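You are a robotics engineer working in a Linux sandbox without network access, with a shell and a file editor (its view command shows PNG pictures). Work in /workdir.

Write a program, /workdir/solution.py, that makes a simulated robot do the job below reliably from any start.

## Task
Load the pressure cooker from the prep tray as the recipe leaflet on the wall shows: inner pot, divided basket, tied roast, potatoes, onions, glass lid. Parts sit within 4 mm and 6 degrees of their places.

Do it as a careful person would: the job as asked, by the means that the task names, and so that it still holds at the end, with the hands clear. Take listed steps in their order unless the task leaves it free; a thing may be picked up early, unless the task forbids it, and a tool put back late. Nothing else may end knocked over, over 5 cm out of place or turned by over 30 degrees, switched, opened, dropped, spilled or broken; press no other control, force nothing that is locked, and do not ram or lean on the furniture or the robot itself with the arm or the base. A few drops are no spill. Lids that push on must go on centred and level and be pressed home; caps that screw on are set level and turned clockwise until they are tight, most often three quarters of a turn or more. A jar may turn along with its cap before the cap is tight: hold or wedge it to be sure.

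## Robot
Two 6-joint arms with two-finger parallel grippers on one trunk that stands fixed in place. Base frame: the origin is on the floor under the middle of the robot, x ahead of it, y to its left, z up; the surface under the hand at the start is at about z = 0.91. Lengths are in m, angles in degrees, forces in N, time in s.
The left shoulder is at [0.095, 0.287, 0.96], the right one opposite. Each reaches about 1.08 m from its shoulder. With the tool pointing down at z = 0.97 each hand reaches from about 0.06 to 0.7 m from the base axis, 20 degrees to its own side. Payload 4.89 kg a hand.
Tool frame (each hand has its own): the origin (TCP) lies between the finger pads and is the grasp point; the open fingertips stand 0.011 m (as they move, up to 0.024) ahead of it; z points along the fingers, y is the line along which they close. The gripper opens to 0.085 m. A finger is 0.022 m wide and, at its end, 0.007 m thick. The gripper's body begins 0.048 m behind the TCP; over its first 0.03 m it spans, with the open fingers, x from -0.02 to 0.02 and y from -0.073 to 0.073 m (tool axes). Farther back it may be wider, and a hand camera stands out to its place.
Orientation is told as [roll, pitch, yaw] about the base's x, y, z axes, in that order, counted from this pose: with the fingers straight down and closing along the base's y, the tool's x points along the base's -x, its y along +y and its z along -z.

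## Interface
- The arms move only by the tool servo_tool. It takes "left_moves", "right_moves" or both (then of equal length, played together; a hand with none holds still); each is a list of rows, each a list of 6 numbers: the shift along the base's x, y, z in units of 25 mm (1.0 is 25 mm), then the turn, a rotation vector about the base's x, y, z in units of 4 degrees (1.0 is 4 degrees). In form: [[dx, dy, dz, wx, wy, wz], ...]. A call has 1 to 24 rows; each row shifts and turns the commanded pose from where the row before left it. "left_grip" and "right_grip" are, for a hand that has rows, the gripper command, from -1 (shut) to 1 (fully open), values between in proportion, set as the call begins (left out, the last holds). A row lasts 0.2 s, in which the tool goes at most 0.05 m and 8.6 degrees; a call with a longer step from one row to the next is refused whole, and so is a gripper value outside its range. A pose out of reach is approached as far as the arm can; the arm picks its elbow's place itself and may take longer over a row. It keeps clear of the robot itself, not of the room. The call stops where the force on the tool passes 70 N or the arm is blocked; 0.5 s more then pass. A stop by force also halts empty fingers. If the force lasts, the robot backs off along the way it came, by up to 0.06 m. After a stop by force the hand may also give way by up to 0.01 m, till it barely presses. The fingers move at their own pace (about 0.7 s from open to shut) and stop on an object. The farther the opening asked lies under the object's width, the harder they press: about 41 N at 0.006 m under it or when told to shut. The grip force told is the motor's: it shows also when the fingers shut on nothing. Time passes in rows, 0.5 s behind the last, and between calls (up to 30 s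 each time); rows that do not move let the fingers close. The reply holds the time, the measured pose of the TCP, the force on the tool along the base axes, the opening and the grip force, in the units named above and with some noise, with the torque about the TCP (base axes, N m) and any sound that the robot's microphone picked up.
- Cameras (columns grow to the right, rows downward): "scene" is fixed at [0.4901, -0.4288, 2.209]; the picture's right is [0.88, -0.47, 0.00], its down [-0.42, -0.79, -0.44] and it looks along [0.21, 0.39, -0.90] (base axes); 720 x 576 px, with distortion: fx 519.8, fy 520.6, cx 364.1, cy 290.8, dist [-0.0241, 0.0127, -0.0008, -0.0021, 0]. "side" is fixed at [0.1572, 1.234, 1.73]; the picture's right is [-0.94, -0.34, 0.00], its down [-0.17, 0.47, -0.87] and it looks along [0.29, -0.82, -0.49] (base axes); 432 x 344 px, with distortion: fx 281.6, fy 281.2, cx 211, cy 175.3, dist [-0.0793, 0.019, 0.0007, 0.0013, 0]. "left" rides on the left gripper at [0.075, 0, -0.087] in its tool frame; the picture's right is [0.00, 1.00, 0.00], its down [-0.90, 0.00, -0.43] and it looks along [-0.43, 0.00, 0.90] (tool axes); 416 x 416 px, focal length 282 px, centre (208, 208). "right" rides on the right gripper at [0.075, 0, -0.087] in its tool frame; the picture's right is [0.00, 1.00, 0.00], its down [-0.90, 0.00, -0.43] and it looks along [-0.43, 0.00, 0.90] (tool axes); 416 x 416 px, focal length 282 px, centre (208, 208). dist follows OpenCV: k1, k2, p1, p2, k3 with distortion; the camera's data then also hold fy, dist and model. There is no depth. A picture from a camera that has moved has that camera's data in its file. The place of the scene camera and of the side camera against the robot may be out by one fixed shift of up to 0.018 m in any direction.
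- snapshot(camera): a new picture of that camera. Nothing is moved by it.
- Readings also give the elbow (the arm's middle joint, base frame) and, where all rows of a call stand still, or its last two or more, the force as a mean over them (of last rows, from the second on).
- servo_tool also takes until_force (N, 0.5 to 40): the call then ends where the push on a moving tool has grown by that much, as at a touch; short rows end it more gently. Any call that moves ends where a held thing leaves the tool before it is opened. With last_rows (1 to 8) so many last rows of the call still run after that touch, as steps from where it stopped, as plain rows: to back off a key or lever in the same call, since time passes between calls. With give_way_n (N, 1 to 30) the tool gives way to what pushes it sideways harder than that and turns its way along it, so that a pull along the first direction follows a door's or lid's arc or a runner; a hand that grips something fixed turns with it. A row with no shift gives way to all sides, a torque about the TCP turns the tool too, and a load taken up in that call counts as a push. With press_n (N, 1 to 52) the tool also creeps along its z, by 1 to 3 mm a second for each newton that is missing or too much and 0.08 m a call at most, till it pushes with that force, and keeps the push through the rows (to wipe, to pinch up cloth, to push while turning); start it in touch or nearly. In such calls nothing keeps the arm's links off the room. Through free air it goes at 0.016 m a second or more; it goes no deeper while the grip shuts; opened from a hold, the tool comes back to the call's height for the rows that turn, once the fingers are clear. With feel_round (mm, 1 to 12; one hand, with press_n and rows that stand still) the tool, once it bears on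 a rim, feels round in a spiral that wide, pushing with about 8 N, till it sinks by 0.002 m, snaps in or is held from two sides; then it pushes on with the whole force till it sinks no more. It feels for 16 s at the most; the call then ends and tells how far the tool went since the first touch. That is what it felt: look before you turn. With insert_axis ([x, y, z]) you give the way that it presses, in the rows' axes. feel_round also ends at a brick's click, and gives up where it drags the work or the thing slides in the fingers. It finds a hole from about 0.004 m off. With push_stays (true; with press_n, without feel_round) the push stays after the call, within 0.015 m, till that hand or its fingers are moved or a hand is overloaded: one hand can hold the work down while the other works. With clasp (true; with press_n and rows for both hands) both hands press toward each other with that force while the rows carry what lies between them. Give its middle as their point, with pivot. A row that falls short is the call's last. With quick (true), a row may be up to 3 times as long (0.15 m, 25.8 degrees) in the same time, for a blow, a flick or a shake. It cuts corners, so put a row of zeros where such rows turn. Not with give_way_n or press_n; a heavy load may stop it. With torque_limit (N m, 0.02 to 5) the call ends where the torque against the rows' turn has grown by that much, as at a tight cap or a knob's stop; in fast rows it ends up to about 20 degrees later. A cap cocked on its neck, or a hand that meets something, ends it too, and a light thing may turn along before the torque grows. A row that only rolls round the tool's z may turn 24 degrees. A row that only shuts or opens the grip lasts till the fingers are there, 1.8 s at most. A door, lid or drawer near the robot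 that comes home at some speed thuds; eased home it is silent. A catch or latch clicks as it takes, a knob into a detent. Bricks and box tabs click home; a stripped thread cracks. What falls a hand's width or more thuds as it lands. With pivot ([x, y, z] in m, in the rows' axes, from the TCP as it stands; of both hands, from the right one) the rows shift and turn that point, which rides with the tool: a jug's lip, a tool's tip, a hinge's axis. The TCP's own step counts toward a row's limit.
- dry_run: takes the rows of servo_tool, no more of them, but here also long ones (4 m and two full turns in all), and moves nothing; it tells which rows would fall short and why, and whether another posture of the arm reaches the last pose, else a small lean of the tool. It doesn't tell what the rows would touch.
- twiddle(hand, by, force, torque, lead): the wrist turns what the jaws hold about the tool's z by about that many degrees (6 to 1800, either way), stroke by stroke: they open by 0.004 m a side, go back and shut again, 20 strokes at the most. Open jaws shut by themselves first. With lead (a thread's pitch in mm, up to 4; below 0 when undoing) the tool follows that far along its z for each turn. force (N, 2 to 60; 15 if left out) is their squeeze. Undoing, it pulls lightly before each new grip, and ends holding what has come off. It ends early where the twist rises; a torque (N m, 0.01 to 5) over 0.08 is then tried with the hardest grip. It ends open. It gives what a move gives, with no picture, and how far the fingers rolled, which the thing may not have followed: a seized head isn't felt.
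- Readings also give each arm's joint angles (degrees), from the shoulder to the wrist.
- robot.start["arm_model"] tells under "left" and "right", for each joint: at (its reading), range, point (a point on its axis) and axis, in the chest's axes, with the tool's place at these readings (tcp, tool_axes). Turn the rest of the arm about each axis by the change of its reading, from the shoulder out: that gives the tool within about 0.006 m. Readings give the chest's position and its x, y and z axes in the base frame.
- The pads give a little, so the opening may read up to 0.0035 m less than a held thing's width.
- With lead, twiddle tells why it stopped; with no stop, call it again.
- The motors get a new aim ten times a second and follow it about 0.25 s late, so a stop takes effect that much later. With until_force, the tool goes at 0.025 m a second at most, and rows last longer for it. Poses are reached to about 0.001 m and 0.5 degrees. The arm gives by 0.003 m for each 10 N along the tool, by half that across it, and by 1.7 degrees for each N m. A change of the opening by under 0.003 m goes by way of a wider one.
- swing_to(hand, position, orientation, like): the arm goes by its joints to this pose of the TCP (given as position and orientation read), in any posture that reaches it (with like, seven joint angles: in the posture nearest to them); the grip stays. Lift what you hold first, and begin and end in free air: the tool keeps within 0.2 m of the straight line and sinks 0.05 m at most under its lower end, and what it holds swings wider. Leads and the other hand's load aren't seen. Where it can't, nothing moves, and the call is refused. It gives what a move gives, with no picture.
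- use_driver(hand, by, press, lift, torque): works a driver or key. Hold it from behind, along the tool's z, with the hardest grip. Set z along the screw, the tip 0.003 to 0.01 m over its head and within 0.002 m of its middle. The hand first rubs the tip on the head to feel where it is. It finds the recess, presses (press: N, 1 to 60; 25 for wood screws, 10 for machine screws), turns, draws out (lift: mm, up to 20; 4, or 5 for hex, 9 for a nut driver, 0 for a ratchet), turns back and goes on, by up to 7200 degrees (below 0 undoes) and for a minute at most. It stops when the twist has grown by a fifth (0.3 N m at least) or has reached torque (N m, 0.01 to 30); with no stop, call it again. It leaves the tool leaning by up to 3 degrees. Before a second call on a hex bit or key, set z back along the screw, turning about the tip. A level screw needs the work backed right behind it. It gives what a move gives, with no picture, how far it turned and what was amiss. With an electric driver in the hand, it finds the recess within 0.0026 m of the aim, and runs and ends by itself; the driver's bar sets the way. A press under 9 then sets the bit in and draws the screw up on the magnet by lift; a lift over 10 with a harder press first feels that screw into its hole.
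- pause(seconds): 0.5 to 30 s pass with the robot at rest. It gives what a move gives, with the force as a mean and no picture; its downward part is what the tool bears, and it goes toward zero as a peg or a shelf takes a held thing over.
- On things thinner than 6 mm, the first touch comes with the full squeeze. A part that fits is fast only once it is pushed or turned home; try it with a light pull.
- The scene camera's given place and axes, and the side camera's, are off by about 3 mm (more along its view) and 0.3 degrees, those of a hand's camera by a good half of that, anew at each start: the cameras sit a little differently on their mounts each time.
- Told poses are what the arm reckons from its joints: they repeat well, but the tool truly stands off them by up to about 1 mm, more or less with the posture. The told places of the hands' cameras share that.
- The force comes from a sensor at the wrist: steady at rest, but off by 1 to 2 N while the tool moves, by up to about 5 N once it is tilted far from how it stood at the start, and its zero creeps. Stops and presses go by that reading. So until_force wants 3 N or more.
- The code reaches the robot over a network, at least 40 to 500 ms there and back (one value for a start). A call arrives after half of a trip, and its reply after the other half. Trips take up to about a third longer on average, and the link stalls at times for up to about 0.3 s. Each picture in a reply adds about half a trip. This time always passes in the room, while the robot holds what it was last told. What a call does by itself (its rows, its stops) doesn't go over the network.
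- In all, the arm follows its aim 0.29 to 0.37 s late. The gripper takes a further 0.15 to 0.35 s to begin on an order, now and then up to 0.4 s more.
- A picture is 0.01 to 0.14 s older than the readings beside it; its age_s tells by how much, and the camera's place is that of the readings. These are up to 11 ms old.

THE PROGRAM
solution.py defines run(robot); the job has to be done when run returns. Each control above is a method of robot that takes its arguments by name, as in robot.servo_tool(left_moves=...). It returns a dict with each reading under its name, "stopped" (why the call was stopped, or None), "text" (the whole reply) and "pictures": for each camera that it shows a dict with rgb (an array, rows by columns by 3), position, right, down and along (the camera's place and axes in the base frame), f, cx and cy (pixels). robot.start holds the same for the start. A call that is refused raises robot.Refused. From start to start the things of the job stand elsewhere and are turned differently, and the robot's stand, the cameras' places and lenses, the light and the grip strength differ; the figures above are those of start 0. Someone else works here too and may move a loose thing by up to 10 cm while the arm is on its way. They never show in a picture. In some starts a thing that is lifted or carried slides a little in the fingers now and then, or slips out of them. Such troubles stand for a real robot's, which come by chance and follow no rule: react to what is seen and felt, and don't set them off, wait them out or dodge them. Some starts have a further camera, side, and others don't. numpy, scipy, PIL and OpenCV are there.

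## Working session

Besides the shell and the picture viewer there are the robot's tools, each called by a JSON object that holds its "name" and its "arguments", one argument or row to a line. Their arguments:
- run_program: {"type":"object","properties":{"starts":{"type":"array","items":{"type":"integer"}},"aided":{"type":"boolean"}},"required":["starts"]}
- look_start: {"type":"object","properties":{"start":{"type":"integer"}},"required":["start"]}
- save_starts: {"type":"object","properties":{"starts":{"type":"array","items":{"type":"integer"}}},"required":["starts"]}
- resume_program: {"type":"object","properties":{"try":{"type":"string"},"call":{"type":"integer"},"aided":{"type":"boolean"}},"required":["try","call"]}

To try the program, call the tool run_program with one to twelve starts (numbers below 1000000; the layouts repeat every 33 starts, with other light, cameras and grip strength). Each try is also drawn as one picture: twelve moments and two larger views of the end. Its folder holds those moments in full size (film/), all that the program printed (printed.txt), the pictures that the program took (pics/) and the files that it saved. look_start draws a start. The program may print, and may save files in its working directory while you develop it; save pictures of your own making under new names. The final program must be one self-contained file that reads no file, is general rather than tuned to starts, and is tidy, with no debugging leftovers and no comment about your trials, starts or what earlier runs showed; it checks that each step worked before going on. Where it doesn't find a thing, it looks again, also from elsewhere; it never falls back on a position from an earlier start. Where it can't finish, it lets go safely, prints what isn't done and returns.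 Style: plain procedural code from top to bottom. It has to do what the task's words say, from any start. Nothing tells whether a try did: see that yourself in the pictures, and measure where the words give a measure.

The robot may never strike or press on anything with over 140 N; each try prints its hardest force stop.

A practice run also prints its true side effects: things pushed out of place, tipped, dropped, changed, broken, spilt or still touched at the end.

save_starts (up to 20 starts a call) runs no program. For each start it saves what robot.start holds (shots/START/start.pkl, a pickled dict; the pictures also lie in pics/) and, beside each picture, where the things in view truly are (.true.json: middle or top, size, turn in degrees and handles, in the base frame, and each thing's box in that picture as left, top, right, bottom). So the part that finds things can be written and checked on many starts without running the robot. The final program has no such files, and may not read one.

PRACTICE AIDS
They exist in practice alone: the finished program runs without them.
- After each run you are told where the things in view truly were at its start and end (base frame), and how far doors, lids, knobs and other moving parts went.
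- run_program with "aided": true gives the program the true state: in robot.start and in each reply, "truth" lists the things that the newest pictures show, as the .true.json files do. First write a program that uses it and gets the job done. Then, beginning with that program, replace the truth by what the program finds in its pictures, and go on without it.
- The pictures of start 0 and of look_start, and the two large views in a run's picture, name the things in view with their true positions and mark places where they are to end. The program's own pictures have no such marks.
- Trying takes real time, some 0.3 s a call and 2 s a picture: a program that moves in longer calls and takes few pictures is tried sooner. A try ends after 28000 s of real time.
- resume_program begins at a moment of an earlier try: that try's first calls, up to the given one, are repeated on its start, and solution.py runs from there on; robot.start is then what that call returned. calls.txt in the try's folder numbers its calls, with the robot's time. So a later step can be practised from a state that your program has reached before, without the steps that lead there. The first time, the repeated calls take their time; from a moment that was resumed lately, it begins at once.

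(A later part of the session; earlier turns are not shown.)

```bash
cd /workdir; mkdir -p dev view; cat > dev/ov.py <<'E'
import pickle, json, numpy as np, cv2
for s in range(33):
    t=json.load(open(f'shots/{s}/pics/000_scene.true.json'))['things']
    d=pickle.load(open(f'shots/{s}/start.pkl','rb'))
    print('==',s,list(d['pictures']), d['left_position'], d['right_position'], d['pictures']['scene']['position'],d['pictures']['scene']['f'], d['pictures']['scene']['rgb'].shape, d['pictures']['left']['f'], d['pictures']['left']['rgb'].shape, d['chest position'])
    for x in t:
        if 'size' in x: print('   ',x['name'],x['centre'],x['size'],x['yaw'],x['tilt'])
        elif x['name']=='meat key': print('   ',x['name'],x['centre'],x['axis'])
E
python3 dev/ov.py
```

```text
== 0 ['scene', 'right', 'left', 'side'] [0.4157, 0.3753, 1.2915] [0.5126, -0.2817, 1.2294] [ 0.4901 -0.4288  2.209 ] 519.8 (576, 720, 3) 282.4 (416, 416, 3) [-0.0001, 0.0001, 0.9601]
    inner pot [0.426, 0.654, 0.992] [0.242, 0.242, 0.165] -82.0 0
    roasting basket [0.394, 0.347, 0.979] [0.196, 0.196, 0.13] 97.0 0
    basket divider [0.404, 0.161, 0.955] [0.008, 0.169, 0.082] -90.0 0
    basket divider [0.404, 0.116, 0.955] [0.008, 0.169, 0.082] -90.0 0
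    tied roast [0.403, 0.043, 0.942] [0.135, 0.059, 0.056] 2.0 0
    red potato [0.358, -0.041, 0.935] [0.046, 0.046, 0.042] -90.0 0
    white onion [0.448, -0.042, 0.936] [0.046, 0.046, 0.045] -90.0 0
    red potato [0.358, -0.109, 0.935] [0.046, 0.046, 0.042] -40.0 0
    white onion [0.434, -0.257, 0.932] [0.046, 0.046, 0.045] -104.0 0
    glass lid [0.704, 0.606, 0.935] [0.244, 0.244, 0.049] -90.0 0
    meat key [0.558, 0.316, 1.022] [1.0, -0.03, 0.0]
== 1 ['scene', 'right', 'left', 'side'] [0.3353, 0.3359, 1.3459] [0.3878, 0.0147, 1.2207] [0.8841 1.0237 2.0869] 517.5 (576, 720, 3) 282.4 (416, 416, 3) [-0.0, 0.0, 0.9599]
    inner pot [0.428, 0.713, 0.992] [0.242, 0.242, 0.165] -81.0 0
    roasting basket [0.416, 0.45, 0.977] [0.196, 0.196, 0.13] 93.0 2
    basket divider [0.408, 0.224, 0.955] [0.008, 0.169, 0.082] -89.0 0
    basket divider [0.409, 0.179, 0.955] [0.008, 0.169, 0.082] -89.0 0
    tied roast [0.409, 0.106, 0.942] [0.135, 0.059, 0.056] 3.0 0
    red potato [0.365, 0.021, 0.935] [0.046, 0.046, 0.042] -89.0 0
    white onion [0.455, 0.022, 0.936] [0.046, 0.046, 0.045] -89.0 0
    red potato [0.459, -0.052, 0.935] [0.046, 0.046, 0.042] -92.0 0
    white onion [0.455, -0.279, 0.932] [0.046, 0.046, 0.045] -137.0 0
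    glass lid [0.705, 0.656, 0.935] [0.244, 0.244, 0.049] -90.0 0
    prep tray [0.409, 0.194, 0.921] [0.56, 0.212, 0.022] -89.0 0
    rice paddle [0.568, -0.063, 0.915] [0.205, 0.069, 0.01] -87.0 4
    meat key [0.558, 0.365, 1.022] [1.0, -0.04, 0.0]
== 2 ['scene', 'right', 'left', 'side'] [0.4301, 0.1993, 1.2516] [0.3474, -0.1726, 1.2919] [0.2273 1.0744 1.8407] 454.9 (576, 720, 3) 282.4 (416, 416, 3) [-0.0002, -0.0001, 0.9601]
    inner pot [0.48, 0.515, 0.992] [0.242, 0.242, 0.165] -82.0 0
    roasting basket [0.413, 0.142, 0.979] [0.196, 0.196, 0.13] 81.0 0
    basket divider [0.453, 0.009, 0.955] [0.008, 0.169, 0.082] -89.0 0
    basket divider [0.455, -0.036, 0.955] [0.008, 0.169, 0.082] -89.0 0
    tied roast [0.456, -0.109, 0.942] [0.135, 0.059, 0.056] 3.0 0
    red potato [0.414, -0.194, 0.935] [0.046, 0.046, 0.042] -89.0 0
    white onion [0.503, -0.192, 0.936] [0.046, 0.046, 0.045] -89.0 0
    red potato [0.533, -0.376, 0.931] [0.046, 0.046, 0.042] -65.0 0
    white onion [0.414, -0.266, 0.936] [0.046, 0.046, 0.045] -116.0 0
    glass lid [0.754, 0.456, 0.935] [0.244, 0.244, 0.049] -90.0 0
    meat key [0.608, 0.166, 1.022] [1.0, -0.03, 0.0]
== 3 ['scene', 'right', 'left', 'side'] [0.372, 0.1107, 1.2676] [0.397, -0.2604, 1.2961] [ 0.3117 -1.1829  2.1614] 666.1 (576, 720, 3) 282.4 (416, 416, 3) [-0.0001, -0.0, 0.9601]
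    inner pot [0.48, 0.415, 0.992] [0.242, 0.242, 0.165] -82.0 0
    roasting basket [0.418, 0.085, 0.979] [0.196, 0.196, 0.13] 24.0 0
    basket divider [0.45, -0.063, 0.955] [0.008, 0.169, 0.082] -90.0 0
    basket divider [0.45, -0.108, 0.955] [0.008, 0.169, 0.082] -90.0 0
    tied roast [0.45, -0.181, 0.942] [0.135, 0.059, 0.056] 2.0 0
    red potato [0.405, -0.266, 0.935] [0.046, 0.046, 0.042] -90.0 0
    white onion [0.495, -0.265, 0.936] [0.046, 0.046, 0.045] -90.0 0
    red potato [0.524, -0.476, 0.931] [0.046, 0.046, 0.042] -32.0 0
    white onion [0.496, -0.333, 0.936] [0.046, 0.046, 0.045] -20.0 0
    glass lid [0.754, 0.356, 0.935] [0.244, 0.244, 0.049] -90.0 0
    meat key [0.608, 0.066, 1.022] [1.0, -0.03, 0.0]
== 4 ['scene', 'right', 'left', 'side'] [0.3929, 0.4003, 1.2609] [0.385, -0.0459, 1.2209] [ 0.5906 -0.386   2.211 ] 525.2 (576, 720, 3) 282.4 (416, 416, 3) [-0.0001, 0.0, 0.9601]
    inner pot [0.48, 0.715, 0.992] [0.242, 0.242, 0.165] -82.0 0
    roasting basket [0.465, 0.345, 0.979] [0.196, 0.196, 0.13] -90.0 0
    basket divider [0.465, 0.205, 0.955] [0.008, 0.169, 0.082] -90.0 0
    basket divider [0.465, 0.16, 0.955] [0.008, 0.169, 0.082] -90.0 0
    tied roast [0.465, 0.087, 0.942] [0.135, 0.059, 0.056] 2.0 0
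    red potato [0.42, 0.003, 0.935] [0.046, 0.046, 0.042] -90.0 0
    white onion [0.51, 0.003, 0.936] [0.046, 0.046, 0.045] -90.0 0
    red potato [0.34, -0.099, 0.932] [0.046, 0.046, 0.042] 15.0 10
    white onion [0.478, -0.177, 0.932] [0.046, 0.046, 0.045] -68.0 0
    glass lid [0.755, 0.656, 0.935] [0.244, 0.244, 0.049] -90.0 0
    meat key [0.608, 0.365, 1.022] [1.0, -0.04, 0.0]
== 5 ['scene', 'right', 'left', 'side'] [0.4114, 0.3809, 1.2437] [0.3878, -0.0032, 1.221] [ 0.6455 -0.7046  1.8576] 499.0 (576, 720, 3) 282.4 (416, 416, 3) [-0.0, -0.0001, 0.9601]
    inner pot [0.48, 0.715, 0.992] [0.242, 0.242, 0.165] -82.0 0
    roasting basket [0.465, 0.345, 0.979] [0.196, 0.196, 0.13] -90.0 0
    basket divider [0.465, 0.205, 0.955] [0.008, 0.169, 0.082] -90.0 0
    basket divider [0.465, 0.16, 0.955] [0.008, 0.169, 0.082] -90.0 0
    tied roast [0.465, 0.087, 0.942] [0.135, 0.059, 0.056] 2.0 0
    red potato [0.42, 0.003, 0.935] [0.046, 0.046, 0.042] -90.0 0
    white onion [0.51, 0.003, 0.936] [0.046, 0.046, 0.045] -90.0 0
    red potato [0.453, -0.185, 0.931] [0.046, 0.046, 0.042] 40.0 0
    white onion [0.458, -0.077, 0.936] [0.046, 0.046, 0.045] -81.0 0
    glass lid [0.755, 0.656, 0.935] [0.244, 0.244, 0.049] -90.0 0
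    meat key [0.608, 0.365, 1.022] [1.0, -0.04, 0.0]
== 6 ['scene', 'right', 'left', 'side'] [0.4544, 0.3282, 1.2694] [0.3847, -0.0495, 1.2806] [1.0875 0.9972 2.0833] 523.9 (576, 720, 3) 282.4 (416, 416, 3) [-0.0001, 0.0, 0.9598]
    inner pot [0.589, 0.668, 0.992] [0.242, 0.242, 0.165] -88.0 0
    roasting basket [0.554, 0.394, 0.977] [0.196, 0.196, 0.13] -5.0 2
    basket divider [0.556, 0.144, 0.955] [0.008, 0.169, 0.082] -91.0 0
    basket divider [0.555, 0.099, 0.955] [0.008, 0.169, 0.082] -91.0 0
    tied roast [0.554, 0.026, 0.942] [0.135, 0.059, 0.056] 1.0 0
    red potato [0.508, -0.057, 0.935] [0.046, 0.046, 0.042] -91.0 0
    white onion [0.598, -0.058, 0.936] [0.046, 0.046, 0.045] -91.0 0
    red potato [0.601, -0.276, 0.931] [0.046, 0.046, 0.042] -3.0 0
    white onion [0.598, -0.126, 0.936] [0.046, 0.046, 0.045] -21.0 0
    glass lid [0.854, 0.606, 0.935] [0.244, 0.244, 0.049] -90.0 0
    meat key [0.708, 0.316, 1.022] [1.0, -0.03, 0.0]
== 7 ['scene', 'right', 'left', 'side'] [0.4318, 0.1971, 1.2572] [0.5318, -0.2671, 1.2212] [ 0.0252 -1.4083  2.2693] 751.9 (576, 720, 3) 282.4 (416, 416, 3) [0.0002, 0.0003, 0.9599]
    inner pot [0.478, 0.498, 0.992] [0.242, 0.242, 0.165] -80.0 0
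    roasting basket [0.464, 0.214, 0.979] [0.196, 0.196, 0.13] 20.0 0
    basket divider [0.465, 0.005, 0.955] [0.008, 0.169, 0.082] -90.0 0
    basket divider [0.465, -0.04, 0.955] [0.008, 0.169, 0.082] -90.0 0
    tied roast [0.465, -0.113, 0.942] [0.135, 0.059, 0.056] 2.0 0
    red potato [0.42, -0.197, 0.935] [0.046, 0.046, 0.042] -90.0 0
    white onion [0.51, -0.197, 0.936] [0.046, 0.046, 0.045] -90.0 0
    red potato [0.432, -0.369, 0.931] [0.046, 0.046, 0.042] 73.0 0
    white onion [0.53, -0.267, 0.936] [0.046, 0.046, 0.045] -115.0 0
    glass lid [0.754, 0.456, 0.935] [0.244, 0.244, 0.049] -90.0 0
    meat key [0.608, 0.165, 1.022] [1.0, -0.04, 0.0]
== 8 ['scene', 'right', 'left', 'side'] [0.3703, 0.1177, 1.3187] [0.3438, -0.1797, 1.3127] [ 0.4236 -0.5762  2.2064] 484.9 (576, 720, 3) 282.4 (416, 416, 3) [0.0001, 0.0, 0.9598]
    inner pot [0.528, 0.451, 0.992] [0.242, 0.242, 0.165] -83.0 0
    roasting basket [0.508, 0.097, 0.979] [0.196, 0.196, 0.13] -90.0 0
    basket divider [0.509, -0.043, 0.955] [0.008, 0.169, 0.082] -90.0 0
    basket divider [0.509, -0.088, 0.955] [0.008, 0.169, 0.082] -90.0 0
    tied roast [0.509, -0.161, 0.942] [0.135, 0.059, 0.056] 2.0 0
    red potato [0.465, -0.246, 0.935] [0.046, 0.046, 0.042] -90.0 0
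    white onion [0.555, -0.245, 0.936] [0.046, 0.046, 0.045] -90.0 0
    red potato [0.472, -0.45, 0.931] [0.046, 0.046, 0.042] -170.0 0
    white onion [0.585, -0.46, 0.932] [0.046, 0.046, 0.045] -1.0 0
    glass lid [0.804, 0.406, 0.935] [0.244, 0.244, 0.049] -90.0 0
    meat key [0.658, 0.116, 1.022] [1.0, -0.03, 0.0]
== 9 ['scene', 'right', 'left', 'side'] [0.2901, 0.3752, 1.3212] [0.3852, 0.0393, 1.2204] [0.7908 1.2217 2.1324] 502.4 (576, 720, 3) 282.4 (416, 416, 3) [0.0, -0.0001, 0.9601]
    inner pot [0.48, 0.815, 0.992] [0.242, 0.242, 0.165] -82.0 0
    roasting basket [0.412, 0.493, 0.979] [0.196, 0.196, 0.13] 102.0 0
    basket divider [0.453, 0.312, 0.955] [0.008, 0.169, 0.082] -89.0 0
    basket divider [0.454, 0.267, 0.955] [0.008, 0.169, 0.082] -89.0 0
    tied roast [0.456, 0.194, 0.942] [0.135, 0.059, 0.056] 3.0 0
    red potato [0.413, 0.109, 0.935] [0.046, 0.046, 0.042] -89.0 0
    white onion [0.503, 0.111, 0.936] [0.046, 0.046, 0.045] -89.0 0
    red potato [0.515, -0.078, 0.931] [0.046, 0.046, 0.042] -176.0 0
    white onion [0.521, 0.023, 0.936] [0.046, 0.046, 0.045] -107.0 0
    glass lid [0.755, 0.756, 0.935] [0.244, 0.244, 0.049] -90.0 0
    rice paddle [0.618, 0.037, 0.915] [0.205, 0.069, 0.01] -87.0 4
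    prep tray [0.454, 0.282, 0.921] [0.56, 0.212, 0.022] -89.0 0
    meat key [0.608, 0.465, 1.022] [1.0, -0.04, 0.0]
== 10 ['scene', 'right', 'left', 'side'] [0.3744, 0.2913, 1.3308] [0.5125, -0.2818, 1.2297] [0.6344 1.0362 2.1309] 473.2 (576, 720, 3) 282.4 (416, 416, 3) [-0.0, 0.0001, 0.96]
    inner pot [0.436, 0.61, 0.992] [0.242, 0.242, 0.165] -85.0 0
    roasting basket [0.379, 0.36, 0.977] [0.196, 0.196, 0.13] 114.0 2
    basket divider [0.4, 0.114, 0.955] [0.008, 0.169, 0.082] -91.0 0
    basket divider [0.399, 0.069, 0.955] [0.008, 0.169, 0.082] -91.0 0
    tied roast [0.374, 0.003, 0.942] [0.135, 0.059, 0.056] 177.0 0
    red potato [0.351, -0.086, 0.935] [0.046, 0.046, 0.042] -91.0 0
    white onion [0.441, -0.089, 0.936] [0.046, 0.046, 0.045] -91.0 0
    red potato [0.312, -0.171, 0.935] [0.046, 0.046, 0.042] -108.0 0
    white onion [0.446, -0.272, 0.932] [0.046, 0.046, 0.045] 44.0 0
    glass lid [0.704, 0.556, 0.935] [0.244, 0.244, 0.049] -90.0 0
    rice paddle [0.568, -0.162, 0.915] [0.205, 0.069, 0.01] -87.0 4
    meat key [0.558, 0.266, 1.022] [1.0, -0.03, 0.0]
== 11 ['scene', 'right', 'left', 'side'] [0.3342, 0.5122, 1.3194] [0.5128, -0.2819, 1.23] [ 0.9116 -0.3866  2.1183] 559.3 (576, 720, 3) 282.4 (416, 416, 3) [-0.0002, 0.0001, 0.9597]
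    inner pot [0.403, 0.846, 0.992] [0.242, 0.242, 0.165] 1.0 0
    roasting basket [0.371, 0.457, 0.979] [0.196, 0.196, 0.13] 14.0 0
    basket divider [0.399, 0.276, 0.955] [0.008, 0.169, 0.082] -91.0 0
    basket divider [0.398, 0.231, 0.955] [0.008, 0.169, 0.082] -91.0 0
    tied roast [0.397, 0.158, 0.942] [0.135, 0.059, 0.056] 1.0 0
    red potato [0.351, 0.075, 0.935] [0.046, 0.046, 0.042] -91.0 0
    white onion [0.441, 0.074, 0.936] [0.046, 0.046, 0.045] -91.0 0
    red potato [0.341, -0.012, 0.935] [0.046, 0.046, 0.042] -133.0 0
    white onion [0.487, -0.137, 0.932] [0.046, 0.046, 0.045] -2.0 0
    glass lid [0.704, 0.706, 0.935] [0.244, 0.244, 0.049] -90.0 0
    side plate [0.68, -0.25, 0.92] [0.21, 0.207, 0.02] -90.0 0
    onion [0.695, -0.44, 0.953] [0.067, 0.067, 0.07] -90.0 0
== 12 ['scene', 'right', 'left', 'side'] [0.364, 0.4255, 1.3057] [0.3877, 0.0096, 1.2456] [ 0.6733 -0.3644  2.1896] 520.8 (576, 720, 3) 282.4 (416, 416, 3) [-0.0001, -0.0, 0.96]
    inner pot [0.525, 0.743, 0.992] [0.242, 0.242, 0.165] 89.0 0
    roasting basket [0.472, 0.423, 0.979] [0.196, 0.196, 0.13] 175.0 0
    basket divider [0.515, 0.255, 0.955] [0.008, 0.169, 0.082] -90.0 0
    basket divider [0.515, 0.21, 0.955] [0.008, 0.169, 0.082] -90.0 0
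    tied roast [0.515, 0.137, 0.942] [0.135, 0.059, 0.056] 2.0 0
    red potato [0.47, 0.053, 0.935] [0.046, 0.046, 0.042] -90.0 0
    white onion [0.568, -0.144, 0.932] [0.046, 0.046, 0.045] 63.0 0
    red potato [0.486, -0.101, 0.931] [0.046, 0.046, 0.042] -116.0 0
    white onion [0.56, -0.015, 0.936] [0.046, 0.046, 0.045] -20.0 0
    glass lid [0.805, 0.706, 0.935] [0.244, 0.244, 0.049] -90.0 0
    meat key [0.658, 0.415, 1.022] [1.0, -0.04, 0.0]
    prep tray [0.515, 0.225, 0.921] [0.56, 0.212, 0.022] -90.0 0
== 13 ['scene', 'right', 'left', 'side'] [0.2841, 0.3792, 1.2963] [0.388, 0.0216, 1.2206] [ 0.6091 -0.5744  1.9649] 509.7 (576, 720, 3) 282.4 (416, 416, 3) [0.0, -0.0, 0.9601]
    inner pot [0.48, 0.745, 0.992] [0.242, 0.242, 0.165] 173.0 0
    roasting basket [0.475, 0.469, 0.977] [0.196, 0.196, 0.13] 94.0 2
    basket divider [0.465, 0.255, 0.955] [0.008, 0.169, 0.082] -90.0 0
    basket divider [0.465, 0.21, 0.955] [0.008, 0.169, 0.082] -90.0 0
    tied roast [0.465, 0.137, 0.942] [0.135, 0.059, 0.056] 2.0 0
    red potato [0.42, 0.053, 0.935] [0.046, 0.046, 0.042] -90.0 0
    white onion [0.51, 0.053, 0.936] [0.046, 0.046, 0.045] -90.0 0
    red potato [0.387, -0.117, 0.932] [0.046, 0.046, 0.042] 107.0 126
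    white onion [0.515, -0.106, 0.932] [0.046, 0.046, 0.045] 2.0 0
    glass lid [0.755, 0.706, 0.935] [0.244, 0.244, 0.049] -90.0 0
    prep tray [0.465, 0.225, 0.921] [0.56, 0.212, 0.022] -90.0 0
    rice paddle [0.618, -0.013, 0.915] [0.205, 0.069, 0.01] -87.0 4
    meat key [0.608, 0.415, 1.022] [1.0, -0.04, 0.0]
== 14 ['scene', 'right', 'left', 'side'] [0.3639, 0.1352, 1.3078] [0.4053, -0.2457, 1.2723] [ 0.7262 -0.7059  2.1557] 529.0 (576, 720, 3) 282.4 (416, 416, 3) [0.0001, 0.0, 0.96]
    inner pot [0.53, 0.465, 0.992] [0.242, 0.242, 0.165] -82.0 0
    roasting basket [0.499, 0.156, 0.979] [0.196, 0.196, 0.13] 73.0 0
    basket divider [0.515, -0.045, 0.955] [0.008, 0.169, 0.082] -90.0 0
    basket divider [0.515, -0.09, 0.955] [0.008, 0.169, 0.082] -90.0 0
    tied roast [0.515, -0.163, 0.942] [0.135, 0.059, 0.056] 2.0 0
    red potato [0.47, -0.247, 0.935] [0.046, 0.046, 0.042] -90.0 0
    white onion [0.56, -0.247, 0.936] [0.046, 0.046, 0.045] -90.0 0
    red potato [0.555, -0.42, 0.931] [0.046, 0.046, 0.042] 157.0 0
    white onion [0.56, -0.315, 0.936] [0.046, 0.046, 0.045] -20.0 0
    glass lid [0.804, 0.406, 0.935] [0.244, 0.244, 0.049] -90.0 0
    meat key [0.658, 0.115, 1.022] [1.0, -0.04, 0.0]
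    prep tray [0.515, -0.075, 0.921] [0.56, 0.212, 0.022] -90.0 0
== 15 ['scene', 'right', 'left', 'side'] [0.3973, 0.396, 1.3007] [0.3864, 0.0321, 1.2206] [ 0.5737 -0.3804  2.2046] 533.4 (576, 720, 3) 282.4 (416, 416, 3) [-0.0002, 0.0001, 0.9601]
    inner pot [0.477, 0.756, 0.992] [0.242, 0.242, 0.165] -83.0 0
    roasting basket [0.465, 0.395, 0.979] [0.196, 0.196, 0.13] -90.0 0
    basket divider [0.465, 0.255, 0.955] [0.008, 0.169, 0.082] -90.0 0
    basket divider [0.465, 0.21, 0.955] [0.008, 0.169, 0.082] -90.0 0
    tied roast [0.465, 0.137, 0.942] [0.135, 0.059, 0.056] 2.0 0
    red potato [0.42, 0.053, 0.935] [0.046, 0.046, 0.042] -90.0 0
    white onion [0.389, -0.118, 0.932] [0.046, 0.046, 0.045] 34.0 0
< truncated lines 199-222 >
...0.42, 0.003, 0.935] [0.046, 0.046, 0.042] -90.0 0
    white onion [0.51, 0.003, 0.936] [0.046, 0.046, 0.045] -90.0 0
    red potato [0.483, -0.186, 0.931] [0.046, 0.046, 0.042] -32.0 0
    white onion [0.487, -0.072, 0.936] [0.046, 0.046, 0.045] 94.0 0
    glass lid [0.755, 0.656, 0.935] [0.244, 0.244, 0.049] -90.0 0
    meat key [0.608, 0.365, 1.022] [1.0, -0.04, 0.0]
== 18 ['scene', 'right', 'left', 'side'] [0.4218, 0.2176, 1.2579] [0.512, -0.2271, 1.2204] [ 0.7702 -0.6572  2.1059] 533.1 (576, 720, 3) 282.4 (416, 416, 3) [-0.0001, -0.0001, 0.96]
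    inner pot [0.53, 0.565, 0.992] [0.242, 0.242, 0.165] -82.0 0
    roasting basket [0.487, 0.212, 0.979] [0.196, 0.196, 0.13] 64.0 0
    basket divider [0.515, 0.055, 0.955] [0.008, 0.169, 0.082] -90.0 0
    basket divider [0.515, 0.01, 0.955] [0.008, 0.169, 0.082] -90.0 0
    tied roast [0.515, -0.063, 0.942] [0.135, 0.059, 0.056] 2.0 0
    red potato [0.47, -0.147, 0.935] [0.046, 0.046, 0.042] -90.0 0
    white onion [0.56, -0.147, 0.936] [0.046, 0.046, 0.045] -90.0 0
    red potato [0.401, -0.273, 0.931] [0.046, 0.046, 0.042] 68.0 0
    white onion [0.599, -0.372, 0.932] [0.046, 0.046, 0.045] 132.0 0
    glass lid [0.805, 0.506, 0.935] [0.244, 0.244, 0.049] -90.0 0
    meat key [0.658, 0.215, 1.022] [1.0, -0.04, 0.0]
    rice paddle [0.668, -0.213, 0.915] [0.205, 0.069, 0.01] -87.0 4
== 19 ['scene', 'right', 'left', 'side'] [0.3455, 0.3254, 1.3151] [0.381, -0.0731, 1.2645] [ 0.6804 -0.4866  2.17  ] 524.2 (576, 720, 3) 282.4 (416, 416, 3) [-0.0, 0.0001, 0.9599]
    inner pot [0.488, 0.668, 0.992] [0.242, 0.242, 0.165] -86.0 0
    roasting basket [0.447, 0.365, 0.979] [0.196, 0.196, 0.13] 21.0 0
    basket divider [0.465, 0.155, 0.955] [0.008, 0.169, 0.082] -90.0 0
    basket divider [0.465, 0.11, 0.955] [0.008, 0.169, 0.082] -90.0 0
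    tied roast [0.465, 0.037, 0.942] [0.135, 0.059, 0.056] 2.0 0
    red potato [0.42, -0.047, 0.935] [0.046, 0.046, 0.042] -90.0 0
    white onion [0.51, -0.047, 0.936] [0.046, 0.046, 0.045] -90.0 0
    red potato [0.49, -0.294, 0.931] [0.046, 0.046, 0.042] 95.0 0
    white onion [0.509, -0.21, 0.932] [0.046, 0.046, 0.045] 163.0 0
    glass lid [0.755, 0.606, 0.935] [0.244, 0.244, 0.049] -90.0 0
    meat key [0.608, 0.315, 1.022] [1.0, -0.04, 0.0]
    prep tray [0.465, 0.125, 0.921] [0.56, 0.212, 0.022] -90.0 0
== 20 ['scene', 'right', 'left', 'side'] [0.5346, 0.3004, 1.2206] [0.4309, -0.1972, 1.2471] [0.8724 0.9364 2.0565] 526.9 (576, 720, 3) 282.4 (416, 416, 3) [-0.0001, -0.0001, 0.9599]
    inner pot [0.48, 0.515, 0.992] [0.242, 0.242, 0.165] -82.0 0
    roasting basket [0.457, 0.167, 0.979] [0.196, 0.196, 0.13] -91.0 0
    basket divider [0.453, 0.027, 0.955] [0.008, 0.169, 0.082] -91.0 0
    basket divider [0.452, -0.018, 0.955] [0.008, 0.169, 0.082] -91.0 0
    tied roast [0.45, -0.091, 0.942] [0.135, 0.059, 0.056] 1.0 0
    red potato [0.403, -0.174, 0.935] [0.046, 0.046, 0.042] -91.0 0
    white onion [0.493, -0.176, 0.936] [0.046, 0.046, 0.045] -91.0 0
    red potato [0.396, -0.423, 0.931] [0.046, 0.046, 0.042] 4.0 0
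    white onion [0.497, -0.373, 0.932] [0.046, 0.046, 0.045] -164.0 0
    glass lid [0.754, 0.456, 0.935] [0.244, 0.244, 0.049] -90.0 0
    meat key [0.608, 0.165, 1.022] [1.0, -0.04, 0.0]
== 21 ['scene', 'right', 'left', 'side'] [0.3613, 0.143, 1.3164] [0.3576, -0.1491, 1.2742] [ 0.7016 -0.6133  2.2284] 518.0 (576, 720, 3) 282.4 (416, 416, 3) [0.0001, 0.0, 0.9599]
    inner pot [0.53, 0.465, 0.992] [0.242, 0.242, 0.165] -82.0 0
    roasting basket [0.482, 0.218, 0.977] [0.196, 0.196, 0.13] -91.0 2
    basket divider [0.515, -0.045, 0.955] [0.008, 0.169, 0.082] -90.0 0
    basket divider [0.515, -0.09, 0.955] [0.008, 0.169, 0.082] -90.0 0
    tied roast [0.515, -0.163, 0.942] [0.135, 0.059, 0.056] 2.0 0
    red potato [0.47, -0.247, 0.935] [0.046, 0.046, 0.042] -90.0 0
    white onion [0.56, -0.247, 0.936] [0.046, 0.046, 0.045] -90.0 0
    red potato [0.469, -0.426, 0.931] [0.046, 0.046, 0.042] -68.0 150
    white onion [0.56, -0.315, 0.936] [0.046, 0.046, 0.045] -20.0 0
    glass lid [0.804, 0.406, 0.935] [0.244, 0.244, 0.049] -90.0 0
    prep tray [0.515, -0.075, 0.921] [0.56, 0.212, 0.022] -90.0 0
    meat key [0.658, 0.116, 1.022] [1.0, -0.03, 0.0]
== 22 ['scene', 'right', 'left', 'side'] [0.3521, 0.3179, 1.3137] [0.388, 0.0056, 1.2207] [0.4362 1.3065 1.8327] 458.5 (576, 720, 3) 282.4 (416, 416, 3) [-0.0001, -0.0001, 0.9599]
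    inner pot [0.48, 0.715, 0.992] [0.242, 0.242, 0.165] -82.0 0
    roasting basket [0.425, 0.442, 0.977] [0.196, 0.196, 0.13] 162.0 2
    basket divider [0.45, 0.215, 0.955] [0.008, 0.169, 0.082] -91.0 0
    basket divider [0.449, 0.17, 0.955] [0.008, 0.169, 0.082] -91.0 0
    tied roast [0.447, 0.097, 0.942] [0.135, 0.059, 0.056] 1.0 0
    red potato [0.4, 0.014, 0.935] [0.046, 0.046, 0.042] -91.0 0
    white onion [0.49, 0.012, 0.936] [0.046, 0.046, 0.045] -91.0 0
    red potato [0.487, -0.226, 0.931] [0.046, 0.046, 0.042] 83.0 0
    white onion [0.503, -0.127, 0.932] [0.046, 0.046, 0.045] 101.0 0
    glass lid [0.755, 0.656, 0.935] [0.244, 0.244, 0.049] -90.0 0
    prep tray [0.449, 0.185, 0.921] [0.56, 0.212, 0.022] -91.0 0
    meat key [0.608, 0.365, 1.022] [1.0, -0.04, 0.0]
    rice paddle [0.618, -0.063, 0.915] [0.205, 0.069, 0.01] -87.0 4
== 23 ['scene', 'right', 'left', 'side'] [0.3732, 0.2932, 1.2951] [0.3843, -0.0533, 1.2929] [1.0399 1.1361 2.0622] 549.7 (576, 720, 3) 282.4 (416, 416, 3) [-0.0001, 0.0001, 0.96]
    inner pot [0.559, 0.71, 0.992] [0.242, 0.242, 0.165] 180.0 0
    roasting basket [0.557, 0.366, 0.979] [0.196, 0.196, 0.13] -92.0 0
    basket divider [0.552, 0.226, 0.955] [0.008, 0.169, 0.082] -92.0 0
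    basket divider [0.551, 0.181, 0.955] [0.008, 0.169, 0.082] -92.0 0
    tied roast [0.54, 0.106, 0.942] [0.135, 0.059, 0.056] 171.0 0
    red potato [0.501, 0.026, 0.935] [0.046, 0.046, 0.042] -92.0 0
    white onion [0.591, 0.023, 0.936] [0.046, 0.046, 0.045] -92.0 0
    red potato [0.555, -0.135, 0.931] [0.046, 0.046, 0.042] 94.0 0
    white onion [0.625, -0.153, 0.932] [0.046, 0.046, 0.045] 176.0 0
    glass lid [0.854, 0.656, 0.935] [0.244, 0.244, 0.049] -90.0 0
    prep tray [0.551, 0.196, 0.921] [0.56, 0.212, 0.022] -92.0 0
    meat key [0.708, 0.366, 1.022] [1.0, -0.03, 0.0]
== 24 ['scene', 'right', 'left', 'side'] [0.3852, 0.0434, 1.2518] [0.4637, -0.3145, 1.2602] [ 0.9893 -0.7556  2.1033] 549.7 (576, 720, 3) 282.4 (416, 416, 3) [-0.0001, 0.0, 0.96]
    inner pot [0.428, 0.459, 0.992] [0.242, 0.242, 0.165] -175.0 0
    roasting basket [0.46, 0.143, 0.977] [0.196, 0.196, 0.13] -80.0 2
    basket divider [0.465, -0.095, 0.955] [0.008, 0.169, 0.082] -90.0 0
    basket divider [0.465, -0.14, 0.955] [0.008, 0.169, 0.082] -90.0 0
    tied roast [0.465, -0.213, 0.942] [0.135, 0.059, 0.056] 2.0 0
    red potato [0.42, -0.297, 0.935] [0.046, 0.046, 0.042] -90.0 0
    white onion [0.522, -0.51, 0.932] [0.046, 0.046, 0.045] 121.0 0
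    red potato [0.427, -0.519, 0.931] [0.046, 0.046, 0.042] -171.0 0
    white onion [0.532, -0.317, 0.936] [0.046, 0.046, 0.045] 142.0 0
    glass lid [0.754, 0.356, 0.935] [0.244, 0.244, 0.049] -90.0 0
    meat key [0.608, 0.066, 1.022] [1.0, -0.03, 0.0]
== 25 ['scene', 'right', 'left', 'side'] [0.3666, 0.1263, 1.312] [0.3525, -0.1629, 1.2857] [0.3463 0.7651 2.1021] 379.7 (576, 720, 3) 282.4 (416, 416, 3) [-0.0, 0.0001, 0.96]
    inner pot [0.529, 0.461, 0.992] [0.242, 0.242, 0.165] -82.0 0
    roasting basket [0.485, 0.177, 0.977] [0.196, 0.196, 0.13] -94.0 2
    basket divider [0.513, -0.037, 0.955] [0.008, 0.169, 0.082] -90.0 0
    basket divider [0.513, -0.082, 0.955] [0.008, 0.169, 0.082] -90.0 0
    tied roast [0.528, -0.138, 0.942] [0.135, 0.059, 0.056] -175.0 0
    red potato [0.468, -0.239, 0.935] [0.046, 0.046, 0.042] -90.0 0
    white onion [0.548, -0.41, 0.932] [0.046, 0.046, 0.045] 25.0 0
    red potato [0.539, -0.495, 0.931] [0.046, 0.046, 0.042] 90.0 0
    white onion [0.577, -0.307, 0.936] [0.046, 0.046, 0.045] 175.0 0
    glass lid [0.804, 0.406, 0.935] [0.244, 0.244, 0.049] -90.0 0
    meat key [0.658, 0.116, 1.022] [1.0, -0.03, 0.0]
    prep tray [0.513, -0.067, 0.921] [0.56, 0.212, 0.022] -90.0 0
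== 26 ['scene', 'right', 'left', 'side'] [0.3473, 0.3229, 1.3399] [0.388, -0.0026, 1.2208] [0.2031 1.2323 1.8797] 449.2 (576, 720, 3) 282.4 (416, 416, 3) [-0.0, -0.0, 0.9601]
    inner pot [0.443, 0.693, 0.992] [0.242, 0.242, 0.165] 5.0 0
    roasting basket [0.453, 0.351, 0.979] [0.196, 0.196, 0.13] -89.0 0
    basket divider [0.457, 0.211, 0.955] [0.008, 0.169, 0.082] -89.0 0
    basket divider [0.458, 0.166, 0.955] [0.008, 0.169, 0.082] -89.0 0
    tied roast [0.436, 0.092, 0.942] [0.135, 0.059, 0.056] 170.0 0
    red potato [0.416, 0.008, 0.935] [0.046, 0.046, 0.042] -89.0 0
    white onion [0.506, 0.01, 0.936] [0.046, 0.046, 0.045] -89.0 0
    red potato [0.418, -0.06, 0.935] [0.046, 0.046, 0.042] -39.0 0
    white onion [0.427, -0.167, 0.932] [0.046, 0.046, 0.045] 89.0 0
    glass lid [0.755, 0.656, 0.935] [0.244, 0.244, 0.049] -90.0 0
    prep tray [0.457, 0.181, 0.921] [0.56, 0.212, 0.022] -89.0 0
    rice paddle [0.618, -0.063, 0.915] [0.205, 0.069, 0.01] -87.0 4
    meat key [0.608, 0.365, 1.022] [1.0, -0.04, 0.0]
== 27 ['scene', 'right', 'left', 'side'] [0.2829, 0.3804, 1.2846] [0.3876, 0.0248, 1.2409] [ 0.5156 -0.3583  2.1445] 448.8 (576, 720, 3) 282.4 (416, 416, 3) [0.0001, 0.0001, 0.9601]
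    inner pot [0.48, 0.815, 0.992] [0.242, 0.242, 0.165] -82.0 0
    roasting basket [0.465, 0.445, 0.979] [0.196, 0.196, 0.13] -90.0 0
    basket divider [0.465, 0.305, 0.955] [0.008, 0.169, 0.082] -90.0 0
    basket divider [0.465, 0.26, 0.955] [0.008, 0.169, 0.082] -90.0 0
    tied roast [0.465, 0.187, 0.942] [0.135, 0.059, 0.056] 2.0 0
    red potato [0.42, 0.103, 0.935] [0.046, 0.046, 0.042] -90.0 0
    white onion [0.51, 0.103, 0.936] [0.046, 0.046, 0.045] -90.0 0
    red potato [0.363, -0.046, 0.931] [0.046, 0.046, 0.042] -37.0 70
    white onion [0.497, -0.057, 0.932] [0.046, 0.046, 0.045] -16.0 0
    glass lid [0.755, 0.756, 0.935] [0.244, 0.244, 0.049] -90.0 0
    rice paddle [0.618, 0.037, 0.915] [0.205, 0.069, 0.01] -87.0 4
    prep tray [0.465, 0.275, 0.921] [0.56, 0.212, 0.022] -90.0 0
    meat key [0.608, 0.465, 1.022] [1.0, -0.04, 0.0]
== 28 ['scene', 'right', 'left', 'side'] [0.3756, 0.4158, 1.2715] [0.5129, -0.282, 1.2294] [1.0019 1.093  1.9601] 489.5 (576, 720, 3) 282.4 (416, 416, 3) [-0.0, -0.0, 0.9603]
    inner pot [0.429, 0.746, 0.992] [0.242, 0.242, 0.165] 2.0 0
    roasting basket [0.409, 0.41, 0.979] [0.196, 0.196, 0.13] -91.0 0
    basket divider [0.406, 0.27, 0.955] [0.008, 0.169, 0.082] -91.0 0
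    basket divider [0.405, 0.225, 0.955] [0.008, 0.169, 0.082] -91.0 0
    tied roast [0.403, 0.152, 0.942] [0.135, 0.059, 0.056] 1.0 0
    red potato [0.356, 0.069, 0.935] [0.046, 0.046, 0.042] -91.0 0
    white onion [0.445, 0.067, 0.936] [0.046, 0.046, 0.045] -91.0 0
    red potato [0.349, -0.021, 0.936] [0.046, 0.046, 0.042] -131.0 6
    white onion [0.495, -0.168, 0.932] [0.046, 0.046, 0.045] -87.0 0
    glass lid [0.704, 0.706, 0.935] [0.244, 0.244, 0.049] -90.0 0
    meat key [0.558, 0.416, 1.022] [1.0, -0.03, 0.0]
== 29 ['scene', 'right', 'left', 'side'] [0.3682, 0.4226, 1.3077] [0.5127, -0.2822, 1.2294] [0.3983 1.053  2.1285] 390.7 (576, 720, 3) 282.4 (416, 416, 3) [0.0, -0.0001, 0.9599]
    inner pot [0.43, 0.715, 0.992] [0.242, 0.242, 0.165] -82.0 0
    roasting basket [0.397, 0.354, 0.979] [0.196, 0.196, 0.13] -97.0 0
    basket divider [0.407, 0.213, 0.955] [0.008, 0.169, 0.082] -90.0 0
    basket divider [0.407, 0.168, 0.955] [0.008, 0.169, 0.082] -90.0 0
    tied roast [0.373, 0.111, 0.942] [0.135, 0.059, 0.056] -8.0 0
    red potato [0.364, 0.015, 0.935] [0.046, 0.046, 0.042] -88.0 0
    white onion [0.452, 0.011, 0.936] [0.046, 0.046, 0.045] -90.0 0
    red potato [0.494, 0.098, 0.935] [0.046, 0.046, 0.042] -45.0 2
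    white onion [0.475, -0.071, 0.936] [0.046, 0.046, 0.045] 70.0 0
    glass lid [0.704, 0.656, 0.935] [0.244, 0.244, 0.049] -90.0 0
    meat key [0.558, 0.365, 1.022] [1.0, -0.03, 0.0]
    side plate [0.68, -0.3, 0.92] [0.21, 0.207, 0.02] -90.0 0
== 30 ['scene', 'right', 'left', 'side'] [0.3802, 0.2837, 1.2916] [0.3809, -0.0743, 1.2415] [ 0.4201 -0.992   2.1586] 649.2 (576, 720, 3) 282.4 (416, 416, 3) [-0.0001, -0.0001, 0.96]
    inner pot [0.547, 0.637, 0.992] [0.242, 0.242, 0.165] -87.0 0
    roasting basket [0.552, 0.254, 0.979] [0.196, 0.196, 0.13] -91.0 0
    basket divider [0.55, 0.114, 0.955] [0.008, 0.169, 0.082] -91.0 0
    basket divider [0.549, 0.069, 0.955] [0.008, 0.169, 0.082] -91.0 0
    tied roast [0.548, -0.004, 0.942] [0.135, 0.059, 0.056] 1.0 0
    red potato [0.502, -0.087, 0.935] [0.046, 0.046, 0.042] -91.0 0
    white onion [0.592, -0.089, 0.936] [0.046, 0.046, 0.045] -91.0 0
    red potato [0.585, -0.33, 0.931] [0.046, 0.046, 0.042] 44.0 0
    white onion [0.615, -0.172, 0.936] [0.046, 0.046, 0.045] -160.0 0
    glass lid [0.855, 0.556, 0.935] [0.244, 0.244, 0.049] -90.0 0
    prep tray [0.55, 0.084, 0.921] [0.56, 0.212, 0.022] -91.0 0
    meat key [0.708, 0.265, 1.022] [1.0, -0.04, 0.0]
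== 31 ['scene', 'right', 'left', 'side'] [0.3228, 0.2153, 1.3135] [0.3874, -0.0101, 1.2617] [1.065  0.9832 2.0841] 516.4 (576, 720, 3) 282.4 (416, 416, 3) [0.0002, -0.0002, 0.9599]
    inner pot [0.48, 0.665, 0.992] [0.242, 0.242, 0.165] -82.0 0
    roasting basket [0.459, 0.357, 0.979] [0.196, 0.196, 0.13] -167.0 0
    basket divider [0.465, 0.155, 0.955] [0.008, 0.169, 0.082] -90.0 0
    basket divider [0.465, 0.11, 0.955] [0.008, 0.169, 0.082] -90.0 0
    tied roast [0.465, 0.037, 0.942] [0.135, 0.059, 0.056] 2.0 0
    red potato [0.42, -0.047, 0.935] [0.046, 0.046, 0.042] -90.0 0
    white onion [0.51, -0.047, 0.936] [0.046, 0.046, 0.045] -90.0 0
    red potato [0.548, -0.265, 0.931] [0.046, 0.046, 0.042] 3.0 0
    white onion [0.469, -0.192, 0.932] [0.046, 0.046, 0.045] 76.0 0
    glass lid [0.755, 0.606, 0.935] [0.244, 0.244, 0.049] -90.0 0
    prep tray [0.465, 0.125, 0.921] [0.56, 0.212, 0.022] -90.0 0
    meat key [0.608, 0.315, 1.022] [1.0, -0.04, 0.0]
== 32 ['scene', 'right', 'left', 'side'] [0.4174, 0.3735, 1.2863] [0.3881, -0.0081, 1.2206] [ 0.6383 -0.4826  2.1263] 528.9 (576, 720, 3) 282.4 (416, 416, 3) [-0.0001, -0.0001, 0.9601]
    inner pot [0.43, 0.695, 0.992] [0.242, 0.242, 0.165] -85.0 0
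    roasting basket [0.412, 0.44, 0.977] [0.196, 0.196, 0.13] 83.0 2
    basket divider [0.415, 0.205, 0.955] [0.008, 0.169, 0.082] -90.0 0
    basket divider [0.415, 0.16, 0.955] [0.008, 0.169, 0.082] -90.0 0
    tied roast [0.415, 0.087, 0.942] [0.135, 0.059, 0.056] 2.0 0
    red potato [0.37, 0.003, 0.935] [0.046, 0.046, 0.042] -90.0 0
    white onion [0.46, 0.003, 0.936] [0.046, 0.046, 0.045] -90.0 0
    red potato [0.403, -0.153, 0.931] [0.046, 0.046, 0.042] 175.0 92
    white onion [0.464, -0.195, 0.932] [0.046, 0.046, 0.045] 41.0 0
    glass lid [0.705, 0.656, 0.935] [0.244, 0.244, 0.049] -90.0 0
    meat key [0.558, 0.365, 1.022] [1.0, -0.04, 0.0]
```

```bash
cd /workdir; python3 -c "
import cv2
im=cv2.imread('shots/0/pics/000_scene.png')
c=im[20:330,450:720]
cv2.imwrite('view/a.png',cv2.resize(c,None,fx=4,fy=4,interpolation=cv2.INTER_CUBIC))
"
```

```text
(no output)
```

View /workdir/view/a.png

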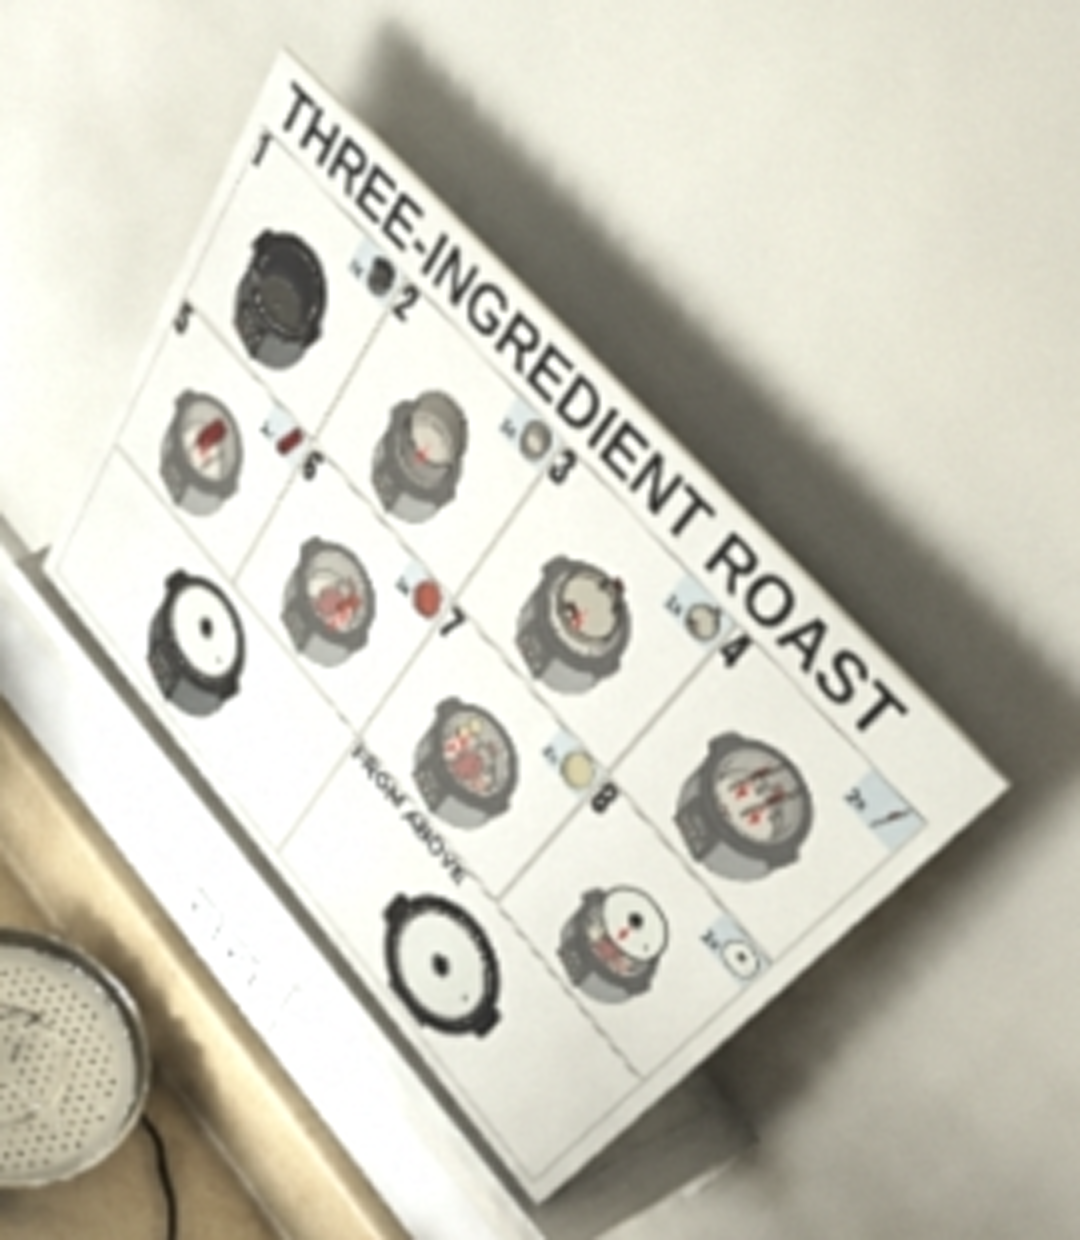

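{"name": "look_start", "arguments": {
  "start": 4
}}

```text
time_s: 0.0
left_position: [0.3929, 0.4003, 1.2609]
left_orientation: [0.1, -0.1, 0.0]
left_force: [0.0, 0.0, 0.0]
left_torque: [0.0, 0.0, 0.0]
left_gripper_width: 0.0853
left_grip_force: 0.0
left_joint angles: [-20.3, -21.8, 0.0, 89.6, 67.9, 90.0, -20.3]
left_elbow: [-0.0859, 0.3591, 1.355]
right_position: [0.385, -0.0459, 1.2209]
right_orientation: [0.0, -0.1, 0.0]
right_force: [0.0, 0.0, 0.0]
right_torque: [0.0, 0.0, 0.0]
right_gripper_width: 0.0853
right_grip_force: 0.0
right_joint angles: [33.3, -1.0, 0.0, 79.6, 78.6, 90.0, 33.3]
right_elbow: [0.05, -0.4177, 1.385]
chest position: [-0.0001, 0.0, 0.9601]
chest axes: [[1.0, -0.0002, 0.0], [0.0002, 1.0, 0.0], [0.0, 0.0, 1.0]]
pictures: runs/003_start4/pics/000_scene.png, runs/003_start4/pics/000_right.png, runs/003_start4/pics/000_left.png, runs/003_start4/pics/000_side.png
```

```bash
cd /workdir; python3 -c "
import cv2, numpy as np
for k in range(3):
    ims=[cv2.resize(cv2.imread(f'shots/{s}/pics/000_scene.png'),(540,432),interpolation=cv2.INTER_AREA) for s in range(k*12,min(33,k*12+12))]
    while len(ims)<12: ims.append(ims[0]*0)
    cv2.imwrite(f'view/m{k}.png',np.vstack([np.hstack(ims[i*4:i*4+4]) for i in range(3)]))
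"
```

```text
(no output)
```

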